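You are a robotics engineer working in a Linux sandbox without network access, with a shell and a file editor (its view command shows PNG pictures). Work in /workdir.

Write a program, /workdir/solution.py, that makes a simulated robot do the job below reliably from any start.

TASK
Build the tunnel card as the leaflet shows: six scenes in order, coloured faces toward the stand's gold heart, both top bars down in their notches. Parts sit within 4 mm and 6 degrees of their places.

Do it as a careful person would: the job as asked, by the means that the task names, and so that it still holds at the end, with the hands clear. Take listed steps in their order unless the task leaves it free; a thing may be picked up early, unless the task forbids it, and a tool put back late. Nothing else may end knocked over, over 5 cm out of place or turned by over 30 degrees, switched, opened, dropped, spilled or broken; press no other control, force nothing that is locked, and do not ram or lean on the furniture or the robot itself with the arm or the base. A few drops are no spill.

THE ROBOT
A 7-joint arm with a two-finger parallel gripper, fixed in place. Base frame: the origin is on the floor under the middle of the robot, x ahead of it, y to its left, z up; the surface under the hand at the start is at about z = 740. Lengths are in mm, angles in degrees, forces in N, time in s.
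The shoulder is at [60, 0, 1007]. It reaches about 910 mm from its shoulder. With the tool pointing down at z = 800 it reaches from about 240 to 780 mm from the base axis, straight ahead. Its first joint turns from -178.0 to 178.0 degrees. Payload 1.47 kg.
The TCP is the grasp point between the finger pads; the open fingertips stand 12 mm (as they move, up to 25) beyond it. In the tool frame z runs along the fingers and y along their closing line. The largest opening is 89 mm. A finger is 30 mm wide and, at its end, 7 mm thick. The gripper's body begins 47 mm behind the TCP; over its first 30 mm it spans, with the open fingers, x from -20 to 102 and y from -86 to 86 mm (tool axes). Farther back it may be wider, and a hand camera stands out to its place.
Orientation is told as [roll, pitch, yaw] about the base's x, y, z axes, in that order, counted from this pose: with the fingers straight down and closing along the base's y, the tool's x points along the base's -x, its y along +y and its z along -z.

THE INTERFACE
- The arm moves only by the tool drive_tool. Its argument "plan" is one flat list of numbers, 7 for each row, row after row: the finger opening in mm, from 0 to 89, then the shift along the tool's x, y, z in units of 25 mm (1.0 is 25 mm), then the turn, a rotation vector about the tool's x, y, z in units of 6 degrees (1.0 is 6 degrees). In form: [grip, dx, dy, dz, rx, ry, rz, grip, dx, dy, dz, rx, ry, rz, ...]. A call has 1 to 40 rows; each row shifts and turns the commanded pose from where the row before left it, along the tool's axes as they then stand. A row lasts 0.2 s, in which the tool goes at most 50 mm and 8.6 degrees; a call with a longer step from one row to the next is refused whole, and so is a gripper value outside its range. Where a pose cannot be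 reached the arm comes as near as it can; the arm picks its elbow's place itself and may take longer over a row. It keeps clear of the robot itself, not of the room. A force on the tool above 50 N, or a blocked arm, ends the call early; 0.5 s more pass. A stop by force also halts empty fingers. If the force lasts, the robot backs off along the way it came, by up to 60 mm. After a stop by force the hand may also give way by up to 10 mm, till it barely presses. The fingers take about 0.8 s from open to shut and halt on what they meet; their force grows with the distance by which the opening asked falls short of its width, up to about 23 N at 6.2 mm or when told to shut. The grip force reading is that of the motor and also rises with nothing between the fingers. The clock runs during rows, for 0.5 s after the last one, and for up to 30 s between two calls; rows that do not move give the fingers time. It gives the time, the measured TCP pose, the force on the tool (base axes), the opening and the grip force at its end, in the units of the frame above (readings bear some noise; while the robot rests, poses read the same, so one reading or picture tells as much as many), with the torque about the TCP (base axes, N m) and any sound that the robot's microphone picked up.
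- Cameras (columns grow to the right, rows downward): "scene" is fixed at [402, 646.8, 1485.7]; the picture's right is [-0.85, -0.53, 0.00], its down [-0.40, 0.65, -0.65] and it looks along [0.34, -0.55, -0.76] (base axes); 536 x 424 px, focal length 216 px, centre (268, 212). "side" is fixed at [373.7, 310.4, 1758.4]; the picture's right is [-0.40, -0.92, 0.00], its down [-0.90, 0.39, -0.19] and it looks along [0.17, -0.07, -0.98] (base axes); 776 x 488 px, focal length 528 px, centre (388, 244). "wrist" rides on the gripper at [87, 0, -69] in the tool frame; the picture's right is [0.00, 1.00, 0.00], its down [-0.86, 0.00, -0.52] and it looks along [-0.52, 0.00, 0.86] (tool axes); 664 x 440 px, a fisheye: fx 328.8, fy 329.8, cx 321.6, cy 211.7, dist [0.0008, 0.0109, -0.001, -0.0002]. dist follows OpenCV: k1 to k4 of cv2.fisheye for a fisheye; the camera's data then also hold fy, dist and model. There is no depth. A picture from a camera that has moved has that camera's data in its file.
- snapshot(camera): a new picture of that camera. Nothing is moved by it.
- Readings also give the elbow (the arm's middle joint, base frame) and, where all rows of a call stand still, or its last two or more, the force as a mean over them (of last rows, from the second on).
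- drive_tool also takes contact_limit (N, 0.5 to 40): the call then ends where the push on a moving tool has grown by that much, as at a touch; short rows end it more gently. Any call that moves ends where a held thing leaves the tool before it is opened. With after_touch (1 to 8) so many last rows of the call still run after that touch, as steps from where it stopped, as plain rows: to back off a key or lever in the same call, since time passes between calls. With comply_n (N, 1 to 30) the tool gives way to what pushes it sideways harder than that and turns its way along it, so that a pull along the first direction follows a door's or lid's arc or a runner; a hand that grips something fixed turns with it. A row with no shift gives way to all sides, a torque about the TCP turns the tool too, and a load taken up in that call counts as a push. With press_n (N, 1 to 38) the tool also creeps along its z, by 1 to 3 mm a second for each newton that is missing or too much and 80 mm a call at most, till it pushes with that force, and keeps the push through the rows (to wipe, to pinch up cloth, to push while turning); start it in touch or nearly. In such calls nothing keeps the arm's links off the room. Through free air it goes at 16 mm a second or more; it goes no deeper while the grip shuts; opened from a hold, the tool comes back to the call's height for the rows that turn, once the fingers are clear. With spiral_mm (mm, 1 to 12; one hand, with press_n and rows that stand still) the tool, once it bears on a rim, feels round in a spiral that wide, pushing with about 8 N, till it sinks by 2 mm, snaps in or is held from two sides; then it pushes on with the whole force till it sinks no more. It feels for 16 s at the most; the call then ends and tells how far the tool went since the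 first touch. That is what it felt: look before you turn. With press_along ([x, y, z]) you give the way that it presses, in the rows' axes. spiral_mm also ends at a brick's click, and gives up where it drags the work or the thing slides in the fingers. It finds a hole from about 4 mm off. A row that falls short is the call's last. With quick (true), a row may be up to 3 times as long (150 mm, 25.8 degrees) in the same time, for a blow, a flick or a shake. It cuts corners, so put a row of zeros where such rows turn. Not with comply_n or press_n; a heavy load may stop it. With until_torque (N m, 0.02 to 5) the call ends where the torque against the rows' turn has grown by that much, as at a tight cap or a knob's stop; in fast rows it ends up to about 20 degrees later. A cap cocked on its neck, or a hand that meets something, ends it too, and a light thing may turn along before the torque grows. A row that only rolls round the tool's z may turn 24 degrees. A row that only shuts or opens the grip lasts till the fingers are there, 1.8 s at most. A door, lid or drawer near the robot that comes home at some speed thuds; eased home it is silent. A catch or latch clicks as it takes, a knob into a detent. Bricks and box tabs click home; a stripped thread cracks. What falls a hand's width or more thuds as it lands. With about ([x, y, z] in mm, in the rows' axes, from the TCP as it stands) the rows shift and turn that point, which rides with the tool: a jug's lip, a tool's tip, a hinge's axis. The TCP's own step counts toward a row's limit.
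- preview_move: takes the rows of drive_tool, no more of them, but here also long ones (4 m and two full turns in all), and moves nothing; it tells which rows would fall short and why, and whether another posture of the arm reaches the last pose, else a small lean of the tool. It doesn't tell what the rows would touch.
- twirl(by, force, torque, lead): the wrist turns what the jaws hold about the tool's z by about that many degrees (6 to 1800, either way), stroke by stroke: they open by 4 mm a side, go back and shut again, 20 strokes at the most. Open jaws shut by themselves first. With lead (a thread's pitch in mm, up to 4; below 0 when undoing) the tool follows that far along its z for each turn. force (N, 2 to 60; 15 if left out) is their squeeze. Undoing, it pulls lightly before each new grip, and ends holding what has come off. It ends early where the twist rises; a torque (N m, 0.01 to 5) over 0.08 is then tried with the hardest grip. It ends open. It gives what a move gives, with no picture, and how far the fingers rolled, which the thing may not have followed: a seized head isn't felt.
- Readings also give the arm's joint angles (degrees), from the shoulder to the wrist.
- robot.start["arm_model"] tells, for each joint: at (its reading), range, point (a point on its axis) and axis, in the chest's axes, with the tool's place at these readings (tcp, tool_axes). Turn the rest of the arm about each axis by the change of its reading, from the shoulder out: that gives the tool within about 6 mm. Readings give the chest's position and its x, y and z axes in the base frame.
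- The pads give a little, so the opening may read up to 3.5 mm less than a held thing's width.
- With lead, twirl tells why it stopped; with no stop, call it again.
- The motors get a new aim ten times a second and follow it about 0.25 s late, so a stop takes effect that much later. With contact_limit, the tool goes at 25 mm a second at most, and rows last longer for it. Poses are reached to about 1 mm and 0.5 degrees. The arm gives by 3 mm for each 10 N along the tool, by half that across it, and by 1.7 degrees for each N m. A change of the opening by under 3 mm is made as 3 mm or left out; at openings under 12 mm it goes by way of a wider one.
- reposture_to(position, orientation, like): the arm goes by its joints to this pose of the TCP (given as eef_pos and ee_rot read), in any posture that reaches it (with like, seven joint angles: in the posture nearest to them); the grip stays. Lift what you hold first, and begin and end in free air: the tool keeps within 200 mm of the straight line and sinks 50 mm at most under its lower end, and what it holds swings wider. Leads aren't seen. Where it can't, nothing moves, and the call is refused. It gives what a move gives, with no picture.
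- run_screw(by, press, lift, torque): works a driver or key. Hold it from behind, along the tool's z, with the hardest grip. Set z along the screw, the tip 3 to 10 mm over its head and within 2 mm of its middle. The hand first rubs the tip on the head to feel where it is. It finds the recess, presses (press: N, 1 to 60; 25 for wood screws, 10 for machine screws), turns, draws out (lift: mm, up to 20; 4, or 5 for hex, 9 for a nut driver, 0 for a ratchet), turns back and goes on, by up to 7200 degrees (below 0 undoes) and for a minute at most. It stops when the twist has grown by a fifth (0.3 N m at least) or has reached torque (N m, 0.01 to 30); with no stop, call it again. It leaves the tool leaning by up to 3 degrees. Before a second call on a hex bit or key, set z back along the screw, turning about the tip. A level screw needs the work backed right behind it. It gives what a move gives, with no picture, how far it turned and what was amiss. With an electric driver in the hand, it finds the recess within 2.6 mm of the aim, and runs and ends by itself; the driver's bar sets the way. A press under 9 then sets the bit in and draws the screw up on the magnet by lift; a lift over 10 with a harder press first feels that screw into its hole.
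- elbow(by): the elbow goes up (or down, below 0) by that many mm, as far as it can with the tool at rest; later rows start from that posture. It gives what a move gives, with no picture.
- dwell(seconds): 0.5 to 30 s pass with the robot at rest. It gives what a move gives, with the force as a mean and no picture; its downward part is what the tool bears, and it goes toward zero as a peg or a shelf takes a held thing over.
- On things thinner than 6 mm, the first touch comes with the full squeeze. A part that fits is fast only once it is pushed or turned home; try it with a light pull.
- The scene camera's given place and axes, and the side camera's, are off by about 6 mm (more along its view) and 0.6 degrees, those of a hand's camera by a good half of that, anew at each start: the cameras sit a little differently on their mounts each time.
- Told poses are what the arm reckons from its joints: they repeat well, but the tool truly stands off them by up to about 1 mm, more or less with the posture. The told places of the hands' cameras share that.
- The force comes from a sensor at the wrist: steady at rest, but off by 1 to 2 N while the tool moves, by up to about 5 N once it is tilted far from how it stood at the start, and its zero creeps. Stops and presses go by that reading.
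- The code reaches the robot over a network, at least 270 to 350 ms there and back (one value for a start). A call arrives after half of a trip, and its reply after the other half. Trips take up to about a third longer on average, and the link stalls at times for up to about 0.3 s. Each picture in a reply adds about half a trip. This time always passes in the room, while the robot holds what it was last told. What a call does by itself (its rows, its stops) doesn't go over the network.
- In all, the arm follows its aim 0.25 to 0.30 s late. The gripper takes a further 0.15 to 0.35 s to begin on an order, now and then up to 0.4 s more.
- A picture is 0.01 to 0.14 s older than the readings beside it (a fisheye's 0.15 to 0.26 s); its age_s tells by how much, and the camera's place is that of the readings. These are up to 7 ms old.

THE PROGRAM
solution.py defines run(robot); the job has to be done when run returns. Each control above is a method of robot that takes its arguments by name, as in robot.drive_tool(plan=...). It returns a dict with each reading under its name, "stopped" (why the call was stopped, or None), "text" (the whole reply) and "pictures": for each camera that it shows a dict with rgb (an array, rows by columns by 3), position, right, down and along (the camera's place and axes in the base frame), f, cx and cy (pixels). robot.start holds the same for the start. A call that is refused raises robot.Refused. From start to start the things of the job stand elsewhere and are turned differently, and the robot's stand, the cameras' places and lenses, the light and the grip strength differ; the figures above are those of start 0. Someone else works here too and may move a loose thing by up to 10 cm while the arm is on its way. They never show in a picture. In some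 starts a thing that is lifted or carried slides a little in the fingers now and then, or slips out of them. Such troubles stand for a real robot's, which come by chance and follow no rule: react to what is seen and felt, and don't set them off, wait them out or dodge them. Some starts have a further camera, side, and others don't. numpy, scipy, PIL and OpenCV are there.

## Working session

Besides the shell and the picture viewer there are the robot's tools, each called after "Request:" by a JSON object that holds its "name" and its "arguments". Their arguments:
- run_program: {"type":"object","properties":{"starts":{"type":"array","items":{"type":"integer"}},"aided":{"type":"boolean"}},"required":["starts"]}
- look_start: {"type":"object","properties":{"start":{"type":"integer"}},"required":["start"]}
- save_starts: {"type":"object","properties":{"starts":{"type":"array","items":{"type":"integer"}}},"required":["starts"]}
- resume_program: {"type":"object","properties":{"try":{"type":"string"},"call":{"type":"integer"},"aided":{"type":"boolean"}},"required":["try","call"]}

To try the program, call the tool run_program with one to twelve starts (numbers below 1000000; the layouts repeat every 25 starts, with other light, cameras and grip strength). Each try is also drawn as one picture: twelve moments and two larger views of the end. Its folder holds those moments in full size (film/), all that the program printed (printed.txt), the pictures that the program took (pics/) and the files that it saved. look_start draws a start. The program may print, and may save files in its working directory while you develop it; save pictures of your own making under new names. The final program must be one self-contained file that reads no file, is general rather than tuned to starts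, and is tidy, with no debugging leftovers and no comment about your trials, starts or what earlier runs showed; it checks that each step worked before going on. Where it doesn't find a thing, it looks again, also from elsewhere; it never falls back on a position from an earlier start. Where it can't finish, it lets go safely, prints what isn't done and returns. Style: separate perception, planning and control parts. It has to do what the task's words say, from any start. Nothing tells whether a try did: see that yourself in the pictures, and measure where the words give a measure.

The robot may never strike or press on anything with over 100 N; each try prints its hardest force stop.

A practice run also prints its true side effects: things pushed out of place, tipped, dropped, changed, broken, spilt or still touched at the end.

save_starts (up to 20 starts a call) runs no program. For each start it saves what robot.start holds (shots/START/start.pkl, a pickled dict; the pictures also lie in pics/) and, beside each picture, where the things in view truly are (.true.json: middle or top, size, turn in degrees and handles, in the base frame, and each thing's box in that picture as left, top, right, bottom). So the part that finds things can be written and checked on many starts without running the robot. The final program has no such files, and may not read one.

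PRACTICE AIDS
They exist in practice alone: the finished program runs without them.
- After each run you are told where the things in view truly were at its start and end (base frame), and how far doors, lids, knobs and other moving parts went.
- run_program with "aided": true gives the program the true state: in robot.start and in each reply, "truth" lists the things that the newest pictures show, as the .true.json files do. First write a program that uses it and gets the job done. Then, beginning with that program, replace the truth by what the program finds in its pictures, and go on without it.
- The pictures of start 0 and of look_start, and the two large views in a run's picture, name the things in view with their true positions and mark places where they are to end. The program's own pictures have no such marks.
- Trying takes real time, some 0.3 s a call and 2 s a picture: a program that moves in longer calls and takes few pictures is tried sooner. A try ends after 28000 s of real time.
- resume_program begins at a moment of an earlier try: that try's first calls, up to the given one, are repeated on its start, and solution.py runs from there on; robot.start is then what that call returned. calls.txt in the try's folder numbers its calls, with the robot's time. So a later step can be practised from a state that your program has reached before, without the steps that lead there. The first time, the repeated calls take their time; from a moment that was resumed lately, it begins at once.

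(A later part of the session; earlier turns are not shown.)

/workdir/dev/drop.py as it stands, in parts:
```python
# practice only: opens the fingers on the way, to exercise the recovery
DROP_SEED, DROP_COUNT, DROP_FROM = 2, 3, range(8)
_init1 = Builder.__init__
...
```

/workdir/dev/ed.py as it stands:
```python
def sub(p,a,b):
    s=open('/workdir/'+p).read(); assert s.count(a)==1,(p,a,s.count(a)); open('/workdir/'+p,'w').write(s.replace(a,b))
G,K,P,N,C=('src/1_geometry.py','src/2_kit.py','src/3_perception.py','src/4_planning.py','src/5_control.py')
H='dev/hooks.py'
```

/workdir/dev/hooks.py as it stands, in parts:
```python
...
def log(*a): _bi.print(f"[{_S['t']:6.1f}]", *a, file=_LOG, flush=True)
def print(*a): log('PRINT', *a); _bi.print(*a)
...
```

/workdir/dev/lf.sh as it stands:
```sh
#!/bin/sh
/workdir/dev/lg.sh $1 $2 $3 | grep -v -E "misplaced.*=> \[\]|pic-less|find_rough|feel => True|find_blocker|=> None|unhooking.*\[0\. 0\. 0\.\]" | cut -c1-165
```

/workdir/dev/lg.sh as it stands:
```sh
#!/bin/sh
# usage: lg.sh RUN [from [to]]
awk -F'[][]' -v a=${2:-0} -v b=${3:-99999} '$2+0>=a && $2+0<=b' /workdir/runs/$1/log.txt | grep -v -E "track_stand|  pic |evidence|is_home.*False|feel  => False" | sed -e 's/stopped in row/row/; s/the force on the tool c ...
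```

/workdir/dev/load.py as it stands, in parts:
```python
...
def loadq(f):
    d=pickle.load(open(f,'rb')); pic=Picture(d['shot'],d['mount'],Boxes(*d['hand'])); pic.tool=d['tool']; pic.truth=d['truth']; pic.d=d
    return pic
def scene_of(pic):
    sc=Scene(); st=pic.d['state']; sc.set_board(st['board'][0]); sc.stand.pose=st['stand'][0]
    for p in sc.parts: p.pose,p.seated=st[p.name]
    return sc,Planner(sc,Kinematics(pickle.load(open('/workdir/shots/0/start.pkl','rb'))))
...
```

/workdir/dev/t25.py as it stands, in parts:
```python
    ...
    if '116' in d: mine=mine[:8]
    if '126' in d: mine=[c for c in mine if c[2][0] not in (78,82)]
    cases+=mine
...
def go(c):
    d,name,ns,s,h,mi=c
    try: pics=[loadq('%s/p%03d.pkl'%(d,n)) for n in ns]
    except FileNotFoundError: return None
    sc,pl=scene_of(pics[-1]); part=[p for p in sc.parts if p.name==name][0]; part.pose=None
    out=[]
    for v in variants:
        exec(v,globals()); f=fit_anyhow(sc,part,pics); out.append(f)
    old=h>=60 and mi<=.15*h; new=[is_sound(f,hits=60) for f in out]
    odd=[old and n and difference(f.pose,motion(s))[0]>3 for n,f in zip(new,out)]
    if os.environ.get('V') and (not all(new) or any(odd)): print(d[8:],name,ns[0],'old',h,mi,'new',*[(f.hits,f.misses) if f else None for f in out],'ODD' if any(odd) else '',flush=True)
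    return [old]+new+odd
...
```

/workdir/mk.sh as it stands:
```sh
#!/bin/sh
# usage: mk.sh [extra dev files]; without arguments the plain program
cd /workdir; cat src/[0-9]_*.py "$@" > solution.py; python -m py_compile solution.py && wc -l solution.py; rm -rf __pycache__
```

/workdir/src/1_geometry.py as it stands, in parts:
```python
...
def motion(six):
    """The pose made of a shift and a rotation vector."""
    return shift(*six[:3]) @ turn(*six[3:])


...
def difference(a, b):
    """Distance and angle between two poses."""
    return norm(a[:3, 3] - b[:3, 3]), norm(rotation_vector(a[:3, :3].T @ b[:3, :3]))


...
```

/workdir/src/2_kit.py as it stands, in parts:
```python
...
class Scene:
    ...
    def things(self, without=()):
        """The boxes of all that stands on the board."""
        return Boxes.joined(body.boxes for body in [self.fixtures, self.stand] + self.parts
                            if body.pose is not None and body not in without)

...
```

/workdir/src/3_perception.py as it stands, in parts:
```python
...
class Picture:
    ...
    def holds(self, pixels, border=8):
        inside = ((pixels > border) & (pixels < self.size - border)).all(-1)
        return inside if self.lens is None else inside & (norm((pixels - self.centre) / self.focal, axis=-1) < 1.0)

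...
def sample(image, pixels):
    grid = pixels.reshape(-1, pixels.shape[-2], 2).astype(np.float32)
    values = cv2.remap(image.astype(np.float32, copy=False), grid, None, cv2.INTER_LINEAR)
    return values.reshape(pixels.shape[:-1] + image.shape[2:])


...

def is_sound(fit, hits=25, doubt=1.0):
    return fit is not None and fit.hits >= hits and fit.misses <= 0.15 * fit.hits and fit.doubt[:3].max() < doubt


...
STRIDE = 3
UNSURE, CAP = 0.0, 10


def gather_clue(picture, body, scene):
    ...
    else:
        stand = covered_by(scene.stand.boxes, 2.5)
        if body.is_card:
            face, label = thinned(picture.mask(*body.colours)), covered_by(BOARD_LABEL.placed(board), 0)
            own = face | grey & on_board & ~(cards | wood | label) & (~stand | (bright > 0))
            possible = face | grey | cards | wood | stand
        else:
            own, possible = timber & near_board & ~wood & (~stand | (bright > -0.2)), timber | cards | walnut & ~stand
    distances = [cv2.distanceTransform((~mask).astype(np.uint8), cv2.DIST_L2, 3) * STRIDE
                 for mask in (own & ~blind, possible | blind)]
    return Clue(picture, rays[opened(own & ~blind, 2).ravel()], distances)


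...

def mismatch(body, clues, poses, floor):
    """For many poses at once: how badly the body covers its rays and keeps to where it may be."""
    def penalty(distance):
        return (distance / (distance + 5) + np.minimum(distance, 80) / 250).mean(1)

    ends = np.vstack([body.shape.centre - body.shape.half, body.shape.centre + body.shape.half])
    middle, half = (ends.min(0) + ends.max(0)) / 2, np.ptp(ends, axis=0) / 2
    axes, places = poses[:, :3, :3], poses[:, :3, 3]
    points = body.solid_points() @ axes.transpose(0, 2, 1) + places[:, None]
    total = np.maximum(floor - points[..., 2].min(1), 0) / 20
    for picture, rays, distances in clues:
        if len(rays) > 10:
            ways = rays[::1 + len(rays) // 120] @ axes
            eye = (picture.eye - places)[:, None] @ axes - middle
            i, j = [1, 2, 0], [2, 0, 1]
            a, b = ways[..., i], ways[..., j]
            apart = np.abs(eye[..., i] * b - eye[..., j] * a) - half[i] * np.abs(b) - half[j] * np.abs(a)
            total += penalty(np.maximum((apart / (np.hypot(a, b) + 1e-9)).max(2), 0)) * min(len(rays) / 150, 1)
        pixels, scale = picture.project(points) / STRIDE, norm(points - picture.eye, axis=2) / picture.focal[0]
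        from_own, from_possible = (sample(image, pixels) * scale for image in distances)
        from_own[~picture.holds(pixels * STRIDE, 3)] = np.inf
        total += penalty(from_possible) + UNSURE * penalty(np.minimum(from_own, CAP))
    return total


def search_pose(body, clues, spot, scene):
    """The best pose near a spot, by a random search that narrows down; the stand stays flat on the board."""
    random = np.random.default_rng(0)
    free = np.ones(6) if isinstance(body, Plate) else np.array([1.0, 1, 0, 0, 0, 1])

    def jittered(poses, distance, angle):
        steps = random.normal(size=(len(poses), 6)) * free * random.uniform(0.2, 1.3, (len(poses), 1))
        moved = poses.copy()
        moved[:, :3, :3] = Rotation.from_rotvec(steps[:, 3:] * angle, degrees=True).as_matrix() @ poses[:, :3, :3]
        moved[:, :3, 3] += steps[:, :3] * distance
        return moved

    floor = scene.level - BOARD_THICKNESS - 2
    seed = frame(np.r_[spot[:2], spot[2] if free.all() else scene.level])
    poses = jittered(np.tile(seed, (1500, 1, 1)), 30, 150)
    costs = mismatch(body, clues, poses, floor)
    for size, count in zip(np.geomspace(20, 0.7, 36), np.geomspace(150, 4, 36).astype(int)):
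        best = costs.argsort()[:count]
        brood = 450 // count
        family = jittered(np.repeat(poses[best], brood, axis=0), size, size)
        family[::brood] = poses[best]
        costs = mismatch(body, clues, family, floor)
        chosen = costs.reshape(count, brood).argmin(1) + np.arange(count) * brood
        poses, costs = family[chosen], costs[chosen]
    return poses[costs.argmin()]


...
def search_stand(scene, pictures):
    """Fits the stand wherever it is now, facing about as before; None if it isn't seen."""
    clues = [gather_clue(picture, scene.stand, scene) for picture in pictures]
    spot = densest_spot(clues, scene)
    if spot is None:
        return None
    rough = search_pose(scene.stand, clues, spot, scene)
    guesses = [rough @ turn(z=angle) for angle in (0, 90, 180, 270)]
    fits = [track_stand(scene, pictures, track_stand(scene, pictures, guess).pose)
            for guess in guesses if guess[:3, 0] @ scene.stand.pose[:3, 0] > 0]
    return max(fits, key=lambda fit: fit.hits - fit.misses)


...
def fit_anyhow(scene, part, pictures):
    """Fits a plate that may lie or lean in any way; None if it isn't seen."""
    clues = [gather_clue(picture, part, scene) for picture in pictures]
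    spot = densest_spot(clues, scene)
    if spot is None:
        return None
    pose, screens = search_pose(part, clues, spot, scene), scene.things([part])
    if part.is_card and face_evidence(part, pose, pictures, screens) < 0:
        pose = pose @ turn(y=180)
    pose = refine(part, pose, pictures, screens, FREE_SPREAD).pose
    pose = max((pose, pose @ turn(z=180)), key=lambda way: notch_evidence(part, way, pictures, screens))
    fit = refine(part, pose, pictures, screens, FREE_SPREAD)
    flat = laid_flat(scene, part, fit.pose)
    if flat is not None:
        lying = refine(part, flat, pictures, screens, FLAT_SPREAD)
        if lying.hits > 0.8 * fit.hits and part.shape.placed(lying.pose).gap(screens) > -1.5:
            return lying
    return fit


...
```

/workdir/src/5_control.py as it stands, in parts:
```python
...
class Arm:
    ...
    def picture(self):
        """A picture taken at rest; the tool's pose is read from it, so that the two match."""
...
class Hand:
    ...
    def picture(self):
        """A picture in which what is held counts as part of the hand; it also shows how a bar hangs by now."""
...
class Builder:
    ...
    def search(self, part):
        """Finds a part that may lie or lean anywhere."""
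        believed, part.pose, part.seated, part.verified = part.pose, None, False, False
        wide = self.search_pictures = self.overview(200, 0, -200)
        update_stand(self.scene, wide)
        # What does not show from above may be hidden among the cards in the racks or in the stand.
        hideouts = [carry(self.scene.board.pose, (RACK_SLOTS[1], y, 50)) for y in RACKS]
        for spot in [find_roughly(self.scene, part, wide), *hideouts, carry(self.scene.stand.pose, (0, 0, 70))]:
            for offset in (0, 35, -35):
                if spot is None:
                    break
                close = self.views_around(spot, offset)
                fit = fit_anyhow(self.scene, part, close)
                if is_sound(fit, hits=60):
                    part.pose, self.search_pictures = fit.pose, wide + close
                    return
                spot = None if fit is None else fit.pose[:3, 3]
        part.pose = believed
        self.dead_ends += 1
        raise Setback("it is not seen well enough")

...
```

```bash
cd /workdir && cat > /tmp/e.py <<'E'
exec(open('dev/ed.py').read())
sub(P,'''        from_own, from_possible = (sample(image, pixels) * scale for image in distances)
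        from_own[~picture.holds(pixels * STRIDE, 3)] = np.inf
        total += penalty(from_possible) + UNSURE * penalty(np.minimum(from_own, CAP))
''','''        from_own, from_possible = (sample(image, pixels) * scale for image in distances)
        from_own[~picture.holds(pixels * STRIDE, 3)] = CAP
        total += penalty(from_possible) + UNSURE * penalty(np.minimum(from_own, CAP))
''')
sub(P,'''    distances = [cv2.distanceTransform((~mask).astype(np.uint8), cv2.DIST_L2, 3) * STRIDE
''','''    distances = [cv2.distanceTransform((~mask).astype(np.uint8), cv2.DIST_L2, 3).clip(0, 200) * STRIDE
''')
E
python /tmp/e.py; cd dev; export OMP_NUM_THREADS=1 OPENBLAS_NUM_THREADS=1; KIND=bar V=1 timeout 575 python t25.py "UNSURE,CAP=0.0,10" "UNSURE,CAP=0.7,30" "UNSURE,CAP=1.0,30"
```

```text
026_start121 left bar 63 old 247 1 new (247, 1) (197, 28) (242, 48) ODD
029_start130 right bar 95 old 29 35 new (29, 35) (50, 52) (49, 51) 
029_start130 right bar 99 old 37 21 new (37, 21) (41, 26) (43, 26) 
029_start130 right bar 103 old 31 54 new (31, 54) (30, 24) (33, 35) 
029_start130 right bar 107 old 50 102 new (50, 102) (69, 116) (85, 104) 
029_start130 right bar 111 old 87 85 new (87, 85) (75, 94) (41, 154) 
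029_start130 right bar 115 old 43 108 new (43, 108) (59, 95) (60, 96) 
029_start130 right bar 119 old 79 114 new (79, 114) (81, 114) (82, 114) 
029_start130 right bar 123 old 84 82 new (84, 82) (88, 85) (86, 85) 
029_start130 right bar 127 old 47 128 new (47, 128) (45, 127) (46, 129) 
029_start130 right bar 131 old 18 8 new (18, 8) (24, 5) (26, 22) 
029_start130 right bar 135 old 17 20 new (17, 20) (5, 4) (9, 19) 
029_start130 right bar 139 old 10 12 new (10, 12) (11, 10) (21, 16) 
029_start130 right bar 146 old 50 85 new (50, 85) (59, 44) (64, 47) 
029_start130 right bar 150 old 32 53 new (32, 53) (37, 46) (33, 66) 
029_start130 right bar 154 old 31 56 new (31, 56) (42, 35) (46, 40) 
029_start130 right bar 158 old 56 143 new (56, 143) (55, 98) (55, 97) 
029_start130 right bar 162 old 65 117 new (65, 117) (101, 98) (102, 98) 
029_start130 right bar 166 old 28 90 new (28, 90) (49, 124) (47, 118) 
029_start130 right bar 170 old 53 131 new (53, 131) (53, 135) (51, 136) 
029_start130 right bar 174 old 45 127 new (45, 127) (97, 86) (41, 123) 
029_start130 right bar 178 old 35 130 new (35, 130) (86, 77) (49, 159) 
029_start130 right bar 182 old 14 16 new (14, 16) (12, 7) (10, 10) 
029_start130 right bar 186 old 2 9 new (2, 9) (8, 23) (4, 15) 
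029_start130 right bar 190 old 41 28 new (41, 28) (34, 10) (40, 7) 
029_start130 right bar 201 old 25 87 new (25, 87) (53, 79) (51, 80) 
029_start130 right bar 197 old 58 82 new (58, 82) (66, 59) (68, 59) 
029_start130 right bar 205 old 45 84 new (45, 84) (92, 46) (92, 44) 
029_start130 right bar 209 old 53 96 new (53, 96) (57, 95) (54, 95) 
029_start130 right bar 213 old 59 134 new (59, 134) (48, 115) (102, 97) 
029_start130 right bar 217 old 79 85 new (79, 85) (79, 85) (78, 86) 
029_start130 right bar 221 old 95 80 new (95, 80) (95, 81) (92, 78) 
029_start130 right bar 225 old 64 124 new (64, 124) (47, 138) (64, 124) 
029_start130 right bar 229 old 48 166 new (48, 166) (68, 133) (47, 164) 
029_start130 right bar 233 old 18 37 new (18, 37) (9, 19) (12, 8) 
029_start130 right bar 237 old 14 50 new (14, 50) (13, 22) (13, 26) 
029_start130 right bar 241 old 20 95 new (20, 95) (61, 30) (59, 31) 
52 [16 16 16 15  0  1  0] 202.8412687778473
```

```bash
cd /workdir/dev; cat > t26.py <<'E'
exec(open('load.py').read())
import re,os
from multiprocessing import Pool
cases=[]
for d in sorted(glob.glob('../runs/02[469]_*')):
    for l in open(d+'/log.txt'):
        m=re.search(r'search_stand\s+\[([p\d,]+)\] => Fit\(\[(.*?)\] hits (\d+) miss (\d+)',l)
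        if m: cases.append([d,[int(x[1:]) for x in m[1].split(',')],np.array(m[2].split(),float),int(m[3]),int(m[4])])
variants=sys.argv[1:]
def go(c):
    d,ns,s,h,mi=c
    try: pics=[loadq('%s/p%03d.pkl'%(d,n)) for n in ns]
    except FileNotFoundError: return None
    sc,pl=scene_of(pics[-1]); out=[]
    for v in variants:
        exec(v,globals()); out.append(search_stand(sc,pics))
    ok=[f is not None and difference(f.pose,motion(s))[0]<1.5 for f in out]
    if not all(ok) or mi>.15*h: print(d[8:],ns,'old',h,mi,'new',*[(f.hits,f.misses) if f else None for f in out],ok,flush=True)
    return ok
with Pool(2) as p: R=[r for r in p.map(go,cases,1) if r]
print(len(R),np.sum(R,0))
E
export OMP_NUM_THREADS=1 OPENBLAS_NUM_THREADS=1; timeout 575 python t26.py "UNSURE,CAP=0.7,30" "UNSURE,CAP=1.0,30"
```

```text
024_start102 [39] old 168 29 new (168, 29) (168, 29) [True, True]
026_start112 [15, 16, 17] old 298 133 new (298, 133) (298, 133) [True, True]
026_start112 [25, 26, 27] old 264 46 new (264, 46) (264, 46) [True, True]
026_start113 [12, 13, 14] old 358 54 new (358, 54) (358, 54) [True, True]
026_start114 [57, 58, 59] old 241 40 new (241, 40) (241, 40) [True, True]
026_start115 [19, 20, 21] old 299 46 new (299, 46) (299, 46) [True, True]
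026_start116 [12, 13, 14] old 312 124 new (312, 124) (312, 124) [True, True]
026_start119 [19, 20, 21] old 261 53 new (261, 53) (261, 53) [True, True]
026_start120 [63, 64, 65] old 216 35 new (216, 35) (216, 35) [True, True]
029_start125 [13, 14, 15] old 307 149 new (307, 149) (307, 149) [True, True]
029_start126 [20, 21, 22] old 286 43 new (286, 43) (286, 43) [True, True]
029_start127 [12, 13, 14] old 368 67 new (368, 67) (368, 67) [True, True]
029_start131 [26, 27, 28] old 178 33 new (178, 33) (178, 33) [True, True]
029_start135 [72] old 6 6 new (3, 11) (2, 11) [False, False]
029_start135 [96] old 21 11 new (59, 0) (59, 0) [False, False]
52 [50 50]
```

```bash
cd /workdir && cat > /tmp/e.py <<'E'
exec(open('dev/ed.py').read())
sub(P,'''UNSURE, CAP = 0.0, 10
''','')
sub(P,'''def mismatch(body, clues, poses, floor):
    """For many poses at once: how badly the body covers its rays and keeps to where it may be."""
''','''def mismatch(body, clues, poses, floor, mistrust):
    """For many poses at once: how badly the body covers its rays and keeps to where it may be.

    The mistrust weighs those of its points that may be where the pose has them, but are not seen there.
    """
''')
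sub(P,'''        from_own[~picture.holds(pixels * STRIDE, 3)] = CAP
        total += penalty(from_possible) + UNSURE * penalty(np.minimum(from_own, CAP))
''','''        from_own = np.where(picture.holds(pixels * STRIDE, 3), from_own, np.inf).clip(0, 30)
        total += penalty(from_possible) + mistrust * penalty(from_own)
''')
sub(P,'''def search_pose(body, clues, spot, scene):''','''def search_pose(body, clues, spot, scene, mistrust):''')
sub(P,'''    costs = mismatch(body, clues, poses, floor)''','''    costs = mismatch(body, clues, poses, floor, mistrust)''')
sub(P,'''        costs = mismatch(body, clues, family, floor)''','''        costs = mismatch(body, clues, family, floor, mistrust)''')
sub(P,'''    rough = search_pose(scene.stand, clues, spot, scene)''','''    rough = search_pose(scene.stand, clues, spot, scene, mistrust=0.7)''')
sub(P,'''    pose, screens = search_pose(part, clues, spot, scene), scene.things([part])
    if part.is_card''','''    fits = []
    for mistrust in (0.7, 0.0, 1.5):
        fits.append(fit_near(scene, part, pictures, search_pose(part, clues, spot, scene, mistrust)))
        if is_sound(fits[-1], hits=60, misses=0.05):
            return fits[-1]
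    return max(fits, key=lambda fit: fit.hits - fit.misses)


def fit_near(scene, part, pictures, pose):
    """Fits a plate near a rough pose, which may have it turned over or upside down."""
    screens = scene.things([part])
    if part.is_card''')
sub(P,'''def is_sound(fit, hits=25, doubt=1.0):
    return fit is not None and fit.hits >= hits and fit.misses <= 0.15 * fit.hits and fit.doubt[:3].max() < doubt''',
'''def is_sound(fit, hits=25, misses=0.15, doubt=1.0):
    return fit is not None and fit.hits >= hits and fit.misses <= misses * fit.hits and fit.doubt[:3].max() < doubt''')
sub(C,'''                if is_sound(fit, hits=60):''','''                if is_sound(fit, hits=60) or is_sound(fit, hits=250, misses=0.3):''')
E
python /tmp/e.py; cd dev; sed -i "s/new=\[is_sound(f,hits=60) for f in out\]/new=[is_sound(f,hits=60) or is_sound(f,hits=250,misses=.3) for f in out]/; s/    if '126' in d/    if '130' in d: mine=[c for c in mine if c[2][0]<95]\n    if '126' in d/" t25.py; export OMP_NUM_THREADS=1 OPENBLAS_NUM_THREADS=1; KIND=r V=1 timeout 575 python t25.py "pass"
```

```text
026_start116 mountain card 50 old 14 37 new (14, 37) 
026_start116 mountain card 54 old 66 4 new (66, 4) 
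029_start130 forest card 45 old 50 174 new (103, 44) 
029_start133 cottage card 75 old 37 186 new (161, 53) 
029_start133 cottage card 118 old 35 195 new (166, 54) 
115 [ 84 110   0] 234.42967128753662
```

```bash
cd /workdir && dev/lf.sh 029_start130 700 900 | head -20; grep -E "pic (8[0-9]|9[0-2]) " runs/029_start130/log.txt | cut -c1-80; python dev/mkresume.py 029_start130 88
```

```text
[ 700.4] held_pose p77 => [[557.9 416.9 936.9 69.1 -69.3 -69.3],1.1] 
[ 706.6] held_pose p78 => [[528.7 191.7 958.7 69.3 -69.2 -69.4],1.2] 
[ 713.2] held_pose p79 => [[526.4 191. 867.3 69.3 -69.2 -69.4],0.0] 
[ 724.6] stop [528.6 189.6 867. 90. 0.2 0.1] row 26: touch [0.0, -0.3, 0.7] w 1.4
[ 739.1] fit_standing window card [p80,p81] => Fit([528. 190.9 824.6 69.2 -69.4 -69.3] hits 133 miss 5 doubt 1.00) 
[ 739.1] is_home window card => True 
[ 747.4] fit_standing right bar [p82] => Fit([438.3 102.4 765.1 69. -69. -69.5] hits 47 miss 0 doubt 0.45) 
[ 747.4] choose_transfer right bar => T(depth 22 open 24 scoop 0 at [ 0. 19.1] pick [438.2 102.4 784.1 90. -0. -0. ] -> hover 42 [ 585.3 145.3 873.1 0.2 -127.2 -127.
[ 769.7] grasp width 6.1
[ 774.5] PRINT forced drop right bar [438.4 102.6 927.5 89.9 -0. -0. ]
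[ 780.7] PRINT right bar: it slipped out of the fingers
[ 789.1] fit_standing right bar [p83] => Fit([435.5 102. 765.1 68. -68.2 -70.2] hits 12 miss 23 doubt 0.81) 
[ 798.5] fit_standing right bar [p83,p84] => Fit([431.4 103.3 776.3 70.4 -70.6 -68.5] hits 53 miss 21 doubt 0.36) 
[ 856.8] fit_anyhow right bar [p88,p89,p90,p91] => Fit([422.6 103.2 760.9 -27.5 -27.7 86.8] hits 208 miss 9 doubt 0.15) (2.3s)
[ 856.8] choose_transfer right bar => T(depth 5 open 46 scoop 15 at [0. 0.] pick [415.1 103.2 782.6 89.9 -20.3 -0.1] -> hover 25 [558.1 -34.1 768.1 0. 0. 90. ]) (4.8
[ 883.4] stop [416.6 104. 781.4 89.9 -20.1 -0.2] row 12: touch [-2.0, -0.3, 5.4] w 45.7
[ 888.0] grasp width 24.8
[ 889.2] stop [417. 104. 788. 90. -19.7 -0. ] row 2: the force on the tool passed its limit at 50 N (the [-7.5, -2.2, 20.7] w 20.5
[ 889.2] PRINT right bar: the hand was held up on its way
[ 734.7]   pic 80 [472.4 191.2 977.   90.2 -22.    0.1]
[ 739.1]   pic 81 [439.  191.7 957.   90.  -38.1   0. ]
[ 747.4]   pic 82 [395.  104.4 874.   90.1 -21.8   0.1]
[ 789.1]   pic 83 [396.2 103.6 873.3  90.  -22.    0.3]
[ 798.5]   pic 84 [491.  103.4 901.8  90.1  22.2   0.2]
[ 806.5]   pic 85 [ 460.3  390.6 1078.6  160.8  -15.    -0.2]
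[ 811.9]   pic 86 [ 459.4  190.4 1078.4  144.4  -14.8   -0. ]
[ 817.2]   pic 87 [ 460.1   -8.7 1078.2  124.   -14.9    0.1]
[ 830.0]   pic 88 [420.2  32.2 918.5 -94.9  -1.1 -15.1]
[ 839.4]   pic 89 [467.7  77.3 918.8   0.2  15.    0.3]
[ 849.7]   pic 90 [404.  116.3 918.2 115.5  -6.4  13.7]
[ 856.8]   pic 91 [373.4  69.1 916.5 100.2 -16.8  -2.6]
[ 899.5]   pic 92 [ 459.5  390.4 1077.8  160.6  -15.    -0.1]
830.0 ['556 828.8 s drive_tool', '557 830.0 s dwell', '558 830.3 s snapshot', '559 830.8 s preview_move', '560 831.1 s preview_move']
```

```bash
cd /workdir && python dev/mkresume.py 029_start130 85 && ./mk.sh dev/hooks.py dev/resume.py
```

```text
806.5 ['540 805.2 s drive_tool', '541 806.5 s dwell', '542 806.8 s snapshot', '543 807.3 s preview_move', '544 807.6 s preview_move']
1874 solution.py
```

Request:
{"name": "resume_program", "arguments": {"try": "029_start130", "call": 542}}

```text
start 130: the program ran to its end; ended at 1366 s after 295 calls; force stops 0; side effects: none; picture: runs/030_start130/film.png
truly, at the start (base frame, mm): sky scene card middle [559.0, -35.0, 801.0], turned -90.0 degrees; mountain scene card middle [514.0, 415.0, 801.0], turned -90.0 degrees; forest scene card middle [604.0, -35.0, 801.0], turned -90.0 degrees; cottage scene card middle [604.0, 415.0, 801.0], turned -90.0 degrees; garden scene card middle [514.0, -35.0, 801.0], turned -90.0 degrees; window scene card middle [555.0, 415.0, 802.0], turned -90.0 degrees; notched top bar middle [437.0, 278.0, 765.0], turned 0.0 degrees; notched top bar middle [437.0, 102.0, 765.0], turned 0.0 degrees; teal work board middle [522.0, 190.0, 752.0], turned -90.0 degrees; grooved card stand middle [582.0, 190.0, 775.0], turned -90.0 degrees
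truly, at the end (base frame, mm): sky scene card middle [637.0, 190.0, 823.0], turned -90.0 degrees; mountain scene card middle [615.0, 190.0, 823.0], turned -90.0 degrees; forest scene card middle [593.0, 190.0, 823.0], turned -90.0 degrees; cottage scene card middle [571.0, 190.0, 823.0], turned -90.0 degrees; garden scene card middle [549.0, 190.0, 823.0], turned -90.0 degrees; window scene card middle [527.0, 190.0, 823.0], turned -90.0 degrees; notched top bar middle [582.0, 235.0, 873.0], turned -90.0 degrees; notched top bar middle [582.0, 145.0, 873.0], turned -90.0 degrees; grooved card stand middle [582.0, 190.0, 775.0], turned -90.0 degrees; teal work board middle [522.0, 190.0, 752.0], turned -90.0 degrees; tunnel card leaflet middle [832.0, 219.0, 873.0], turned -92.0 degrees
right bar: the fingers did not get hold of it alone
The tunnel card is built.
```

```bash
cd /workdir && dev/lf.sh 030_start130 | head -40; sed -i 's/^DROP_SEED, DROP_COUNT, DROP_FROM = 2, 3/DROP_SEED, DROP_COUNT, DROP_FROM = 3, 3/' dev/drop.py; ./mk.sh dev/hooks.py dev/drop.py; df -h /workdir | tail -1
```

```text
[ 859.1] fit_anyhow right bar [p4,p5,p6,p7] => Fit([422.7 103.4 760.6 -27.6 -27.5 86.8] hits 223 miss 6 doubt 0.14) (2.5s)
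[ 859.1] choose_transfer right bar => T(depth 16 open 31 scoop 45 at [ -0. -25.1] pick [432.2 103.4 782. 89.9 9.8 0. ] -> hover 25 [433.1 -34. 765.1 -42.9 -42.9 82.3
[ 887.6] grasp width 13.7
[ 909.1] stop [447.4 -34.2 784.9 89.8 35.1 0.2] row 16: touch [-0.4, 0.4, 1.4] w 6.1
[ 960.5] fit_anyhow right bar [p11,p12,p13,p14] => Fit([443.9 -34.5 754. -6.1 -6.7 89.1] hits 288 miss 3 doubt 0.30) (2.9s)
[ 960.5] choose_transfer right bar => T(depth 5 open 46 scoop 10 at [0. 0.] pick [444.9 -34.6 777. -90.7 1.8 -0.4] -> hover 25 [558.1 -34.1 768.1 0. 0. 90. ]) (3.1s)
[ 997.6] grasp width 46.4
[ 997.6] PRINT right bar: the fingers did not get hold of it alone
[1051.4] fit_anyhow right bar [p18,p19,p20,p21] => Fit([ 396.5 -101.2 753.5 -122.4 124. -7.5] hits 293 miss 3 doubt 0.30) (2.9s)
[1051.4] choose_transfer right bar => T(depth 5 open 46 scoop 10 at [0. 0.] pick [ 397.8 -101.4 776.5 -90.7 2.5 -0.6] -> hover 25 [ 558.1 -34.1 768.1 -127.2 127.3 0.
[1082.2] stop [ 398.1 -101.6 774.4 -90.4 2.5 -0.5] row 12: touch [0.1, 0.3, 1.2] w 46.4
[1086.1] grasp width 32.0
[1104.1] stop [558.8 -34.3 793.6 -89.9 -0. -0. ] row 15: touch [-0.1, 0.5, 1.4] w 32.0
[1168.2] fit_anyhow right bar [p25,p26,p27,p28] => Fit([558.4 -34. 769.6 -3.1 -3.7 90.1] hits 256 miss 1 doubt 0.24) (2.7s)
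[1168.2] choose_transfer right bar => T(depth 11 open 26 scoop 45 at [ 0. 30.1] pick [533.1 -34.1 781.6 90. -49.3 -0.4] -> hover 25 [433.1 -34. 765.1 69.3 -69.3 -69.
[1192.7] stop [533.1 -34.5 782.1 90. -49.4 -0.2] row 7: touch [0.1, 0.5, 1.3] w 26.3
[1195.6] grasp width 10.4
[1219.3] stop [433.6 -34. 798.9 -90.5 -0.1 0.5] row 14: touch [-0.1, 0.1, 0.8] w 6.1
[1234.6] fit_standing right bar [p29] => Fit([433.9 -33.3 765.1 69.2 -69.4 -69.4] hits 61 miss 0 doubt 0.45) 
[1234.6] choose_transfer right bar => T(depth 22 open 24 scoop 0 at [ 0. 19.1] pick [433.9 -33.3 784.2 -90.2 -0. -0. ] -> hover 42 [584.3 145.3 873.1 90. 0.1 0.1]) 
[1252.2] grasp width 6.1
[1262.9] fit_held_bar p30 right bar => [584.9 146. 921.9 90. -0.1 -0.2] 
[1266.2] fit_held_bar p31 right bar => [582.5 146. 915.1 89.9 0.4 0.2] 
[1289.5] fit_standing right bar [p32,p33] => Fit([583. 145.3 874.2 89.8 -0.3 0.1] hits 102 miss 4 doubt 0.24) 
[1289.5] is_home right bar => True 
[1299.7] fit_standing left bar [p34] => Fit([438.7 278.4 765.1 69. -69. -69.4] hits 57 miss 0 doubt 0.44) 
[1303.8] choose_transfer left bar => T(depth 22 open 24 scoop 0 at [ 0. 19.1] pick [438.6 278.4 784.1 90. 0. -0. ] -> hover 42 [ 585.1 234.7 873.1 0.3 -127.2 -127.2]
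[1322.3] grasp width 6.1
[1333.2] fit_held_bar p35 left bar => [ 585.7 236.1 935.2 -0. -127.1 -127. ] 
[1337.2] fit_held_bar p36 left bar => [ 582.2 236.9 915. -0. -127.1 -127. ] 
[1356.9] fit_standing left bar [p37,p38] => Fit([583.1 235.6 874. -0.1 126.4 127.9] hits 106 miss 0 doubt 0.26) 
[1356.9] is_home left bar => True 
[1365.0] PRINT The tunnel card is built.
1886 solution.py
/dev/vda        252G  8.6G   73G  11% /
```

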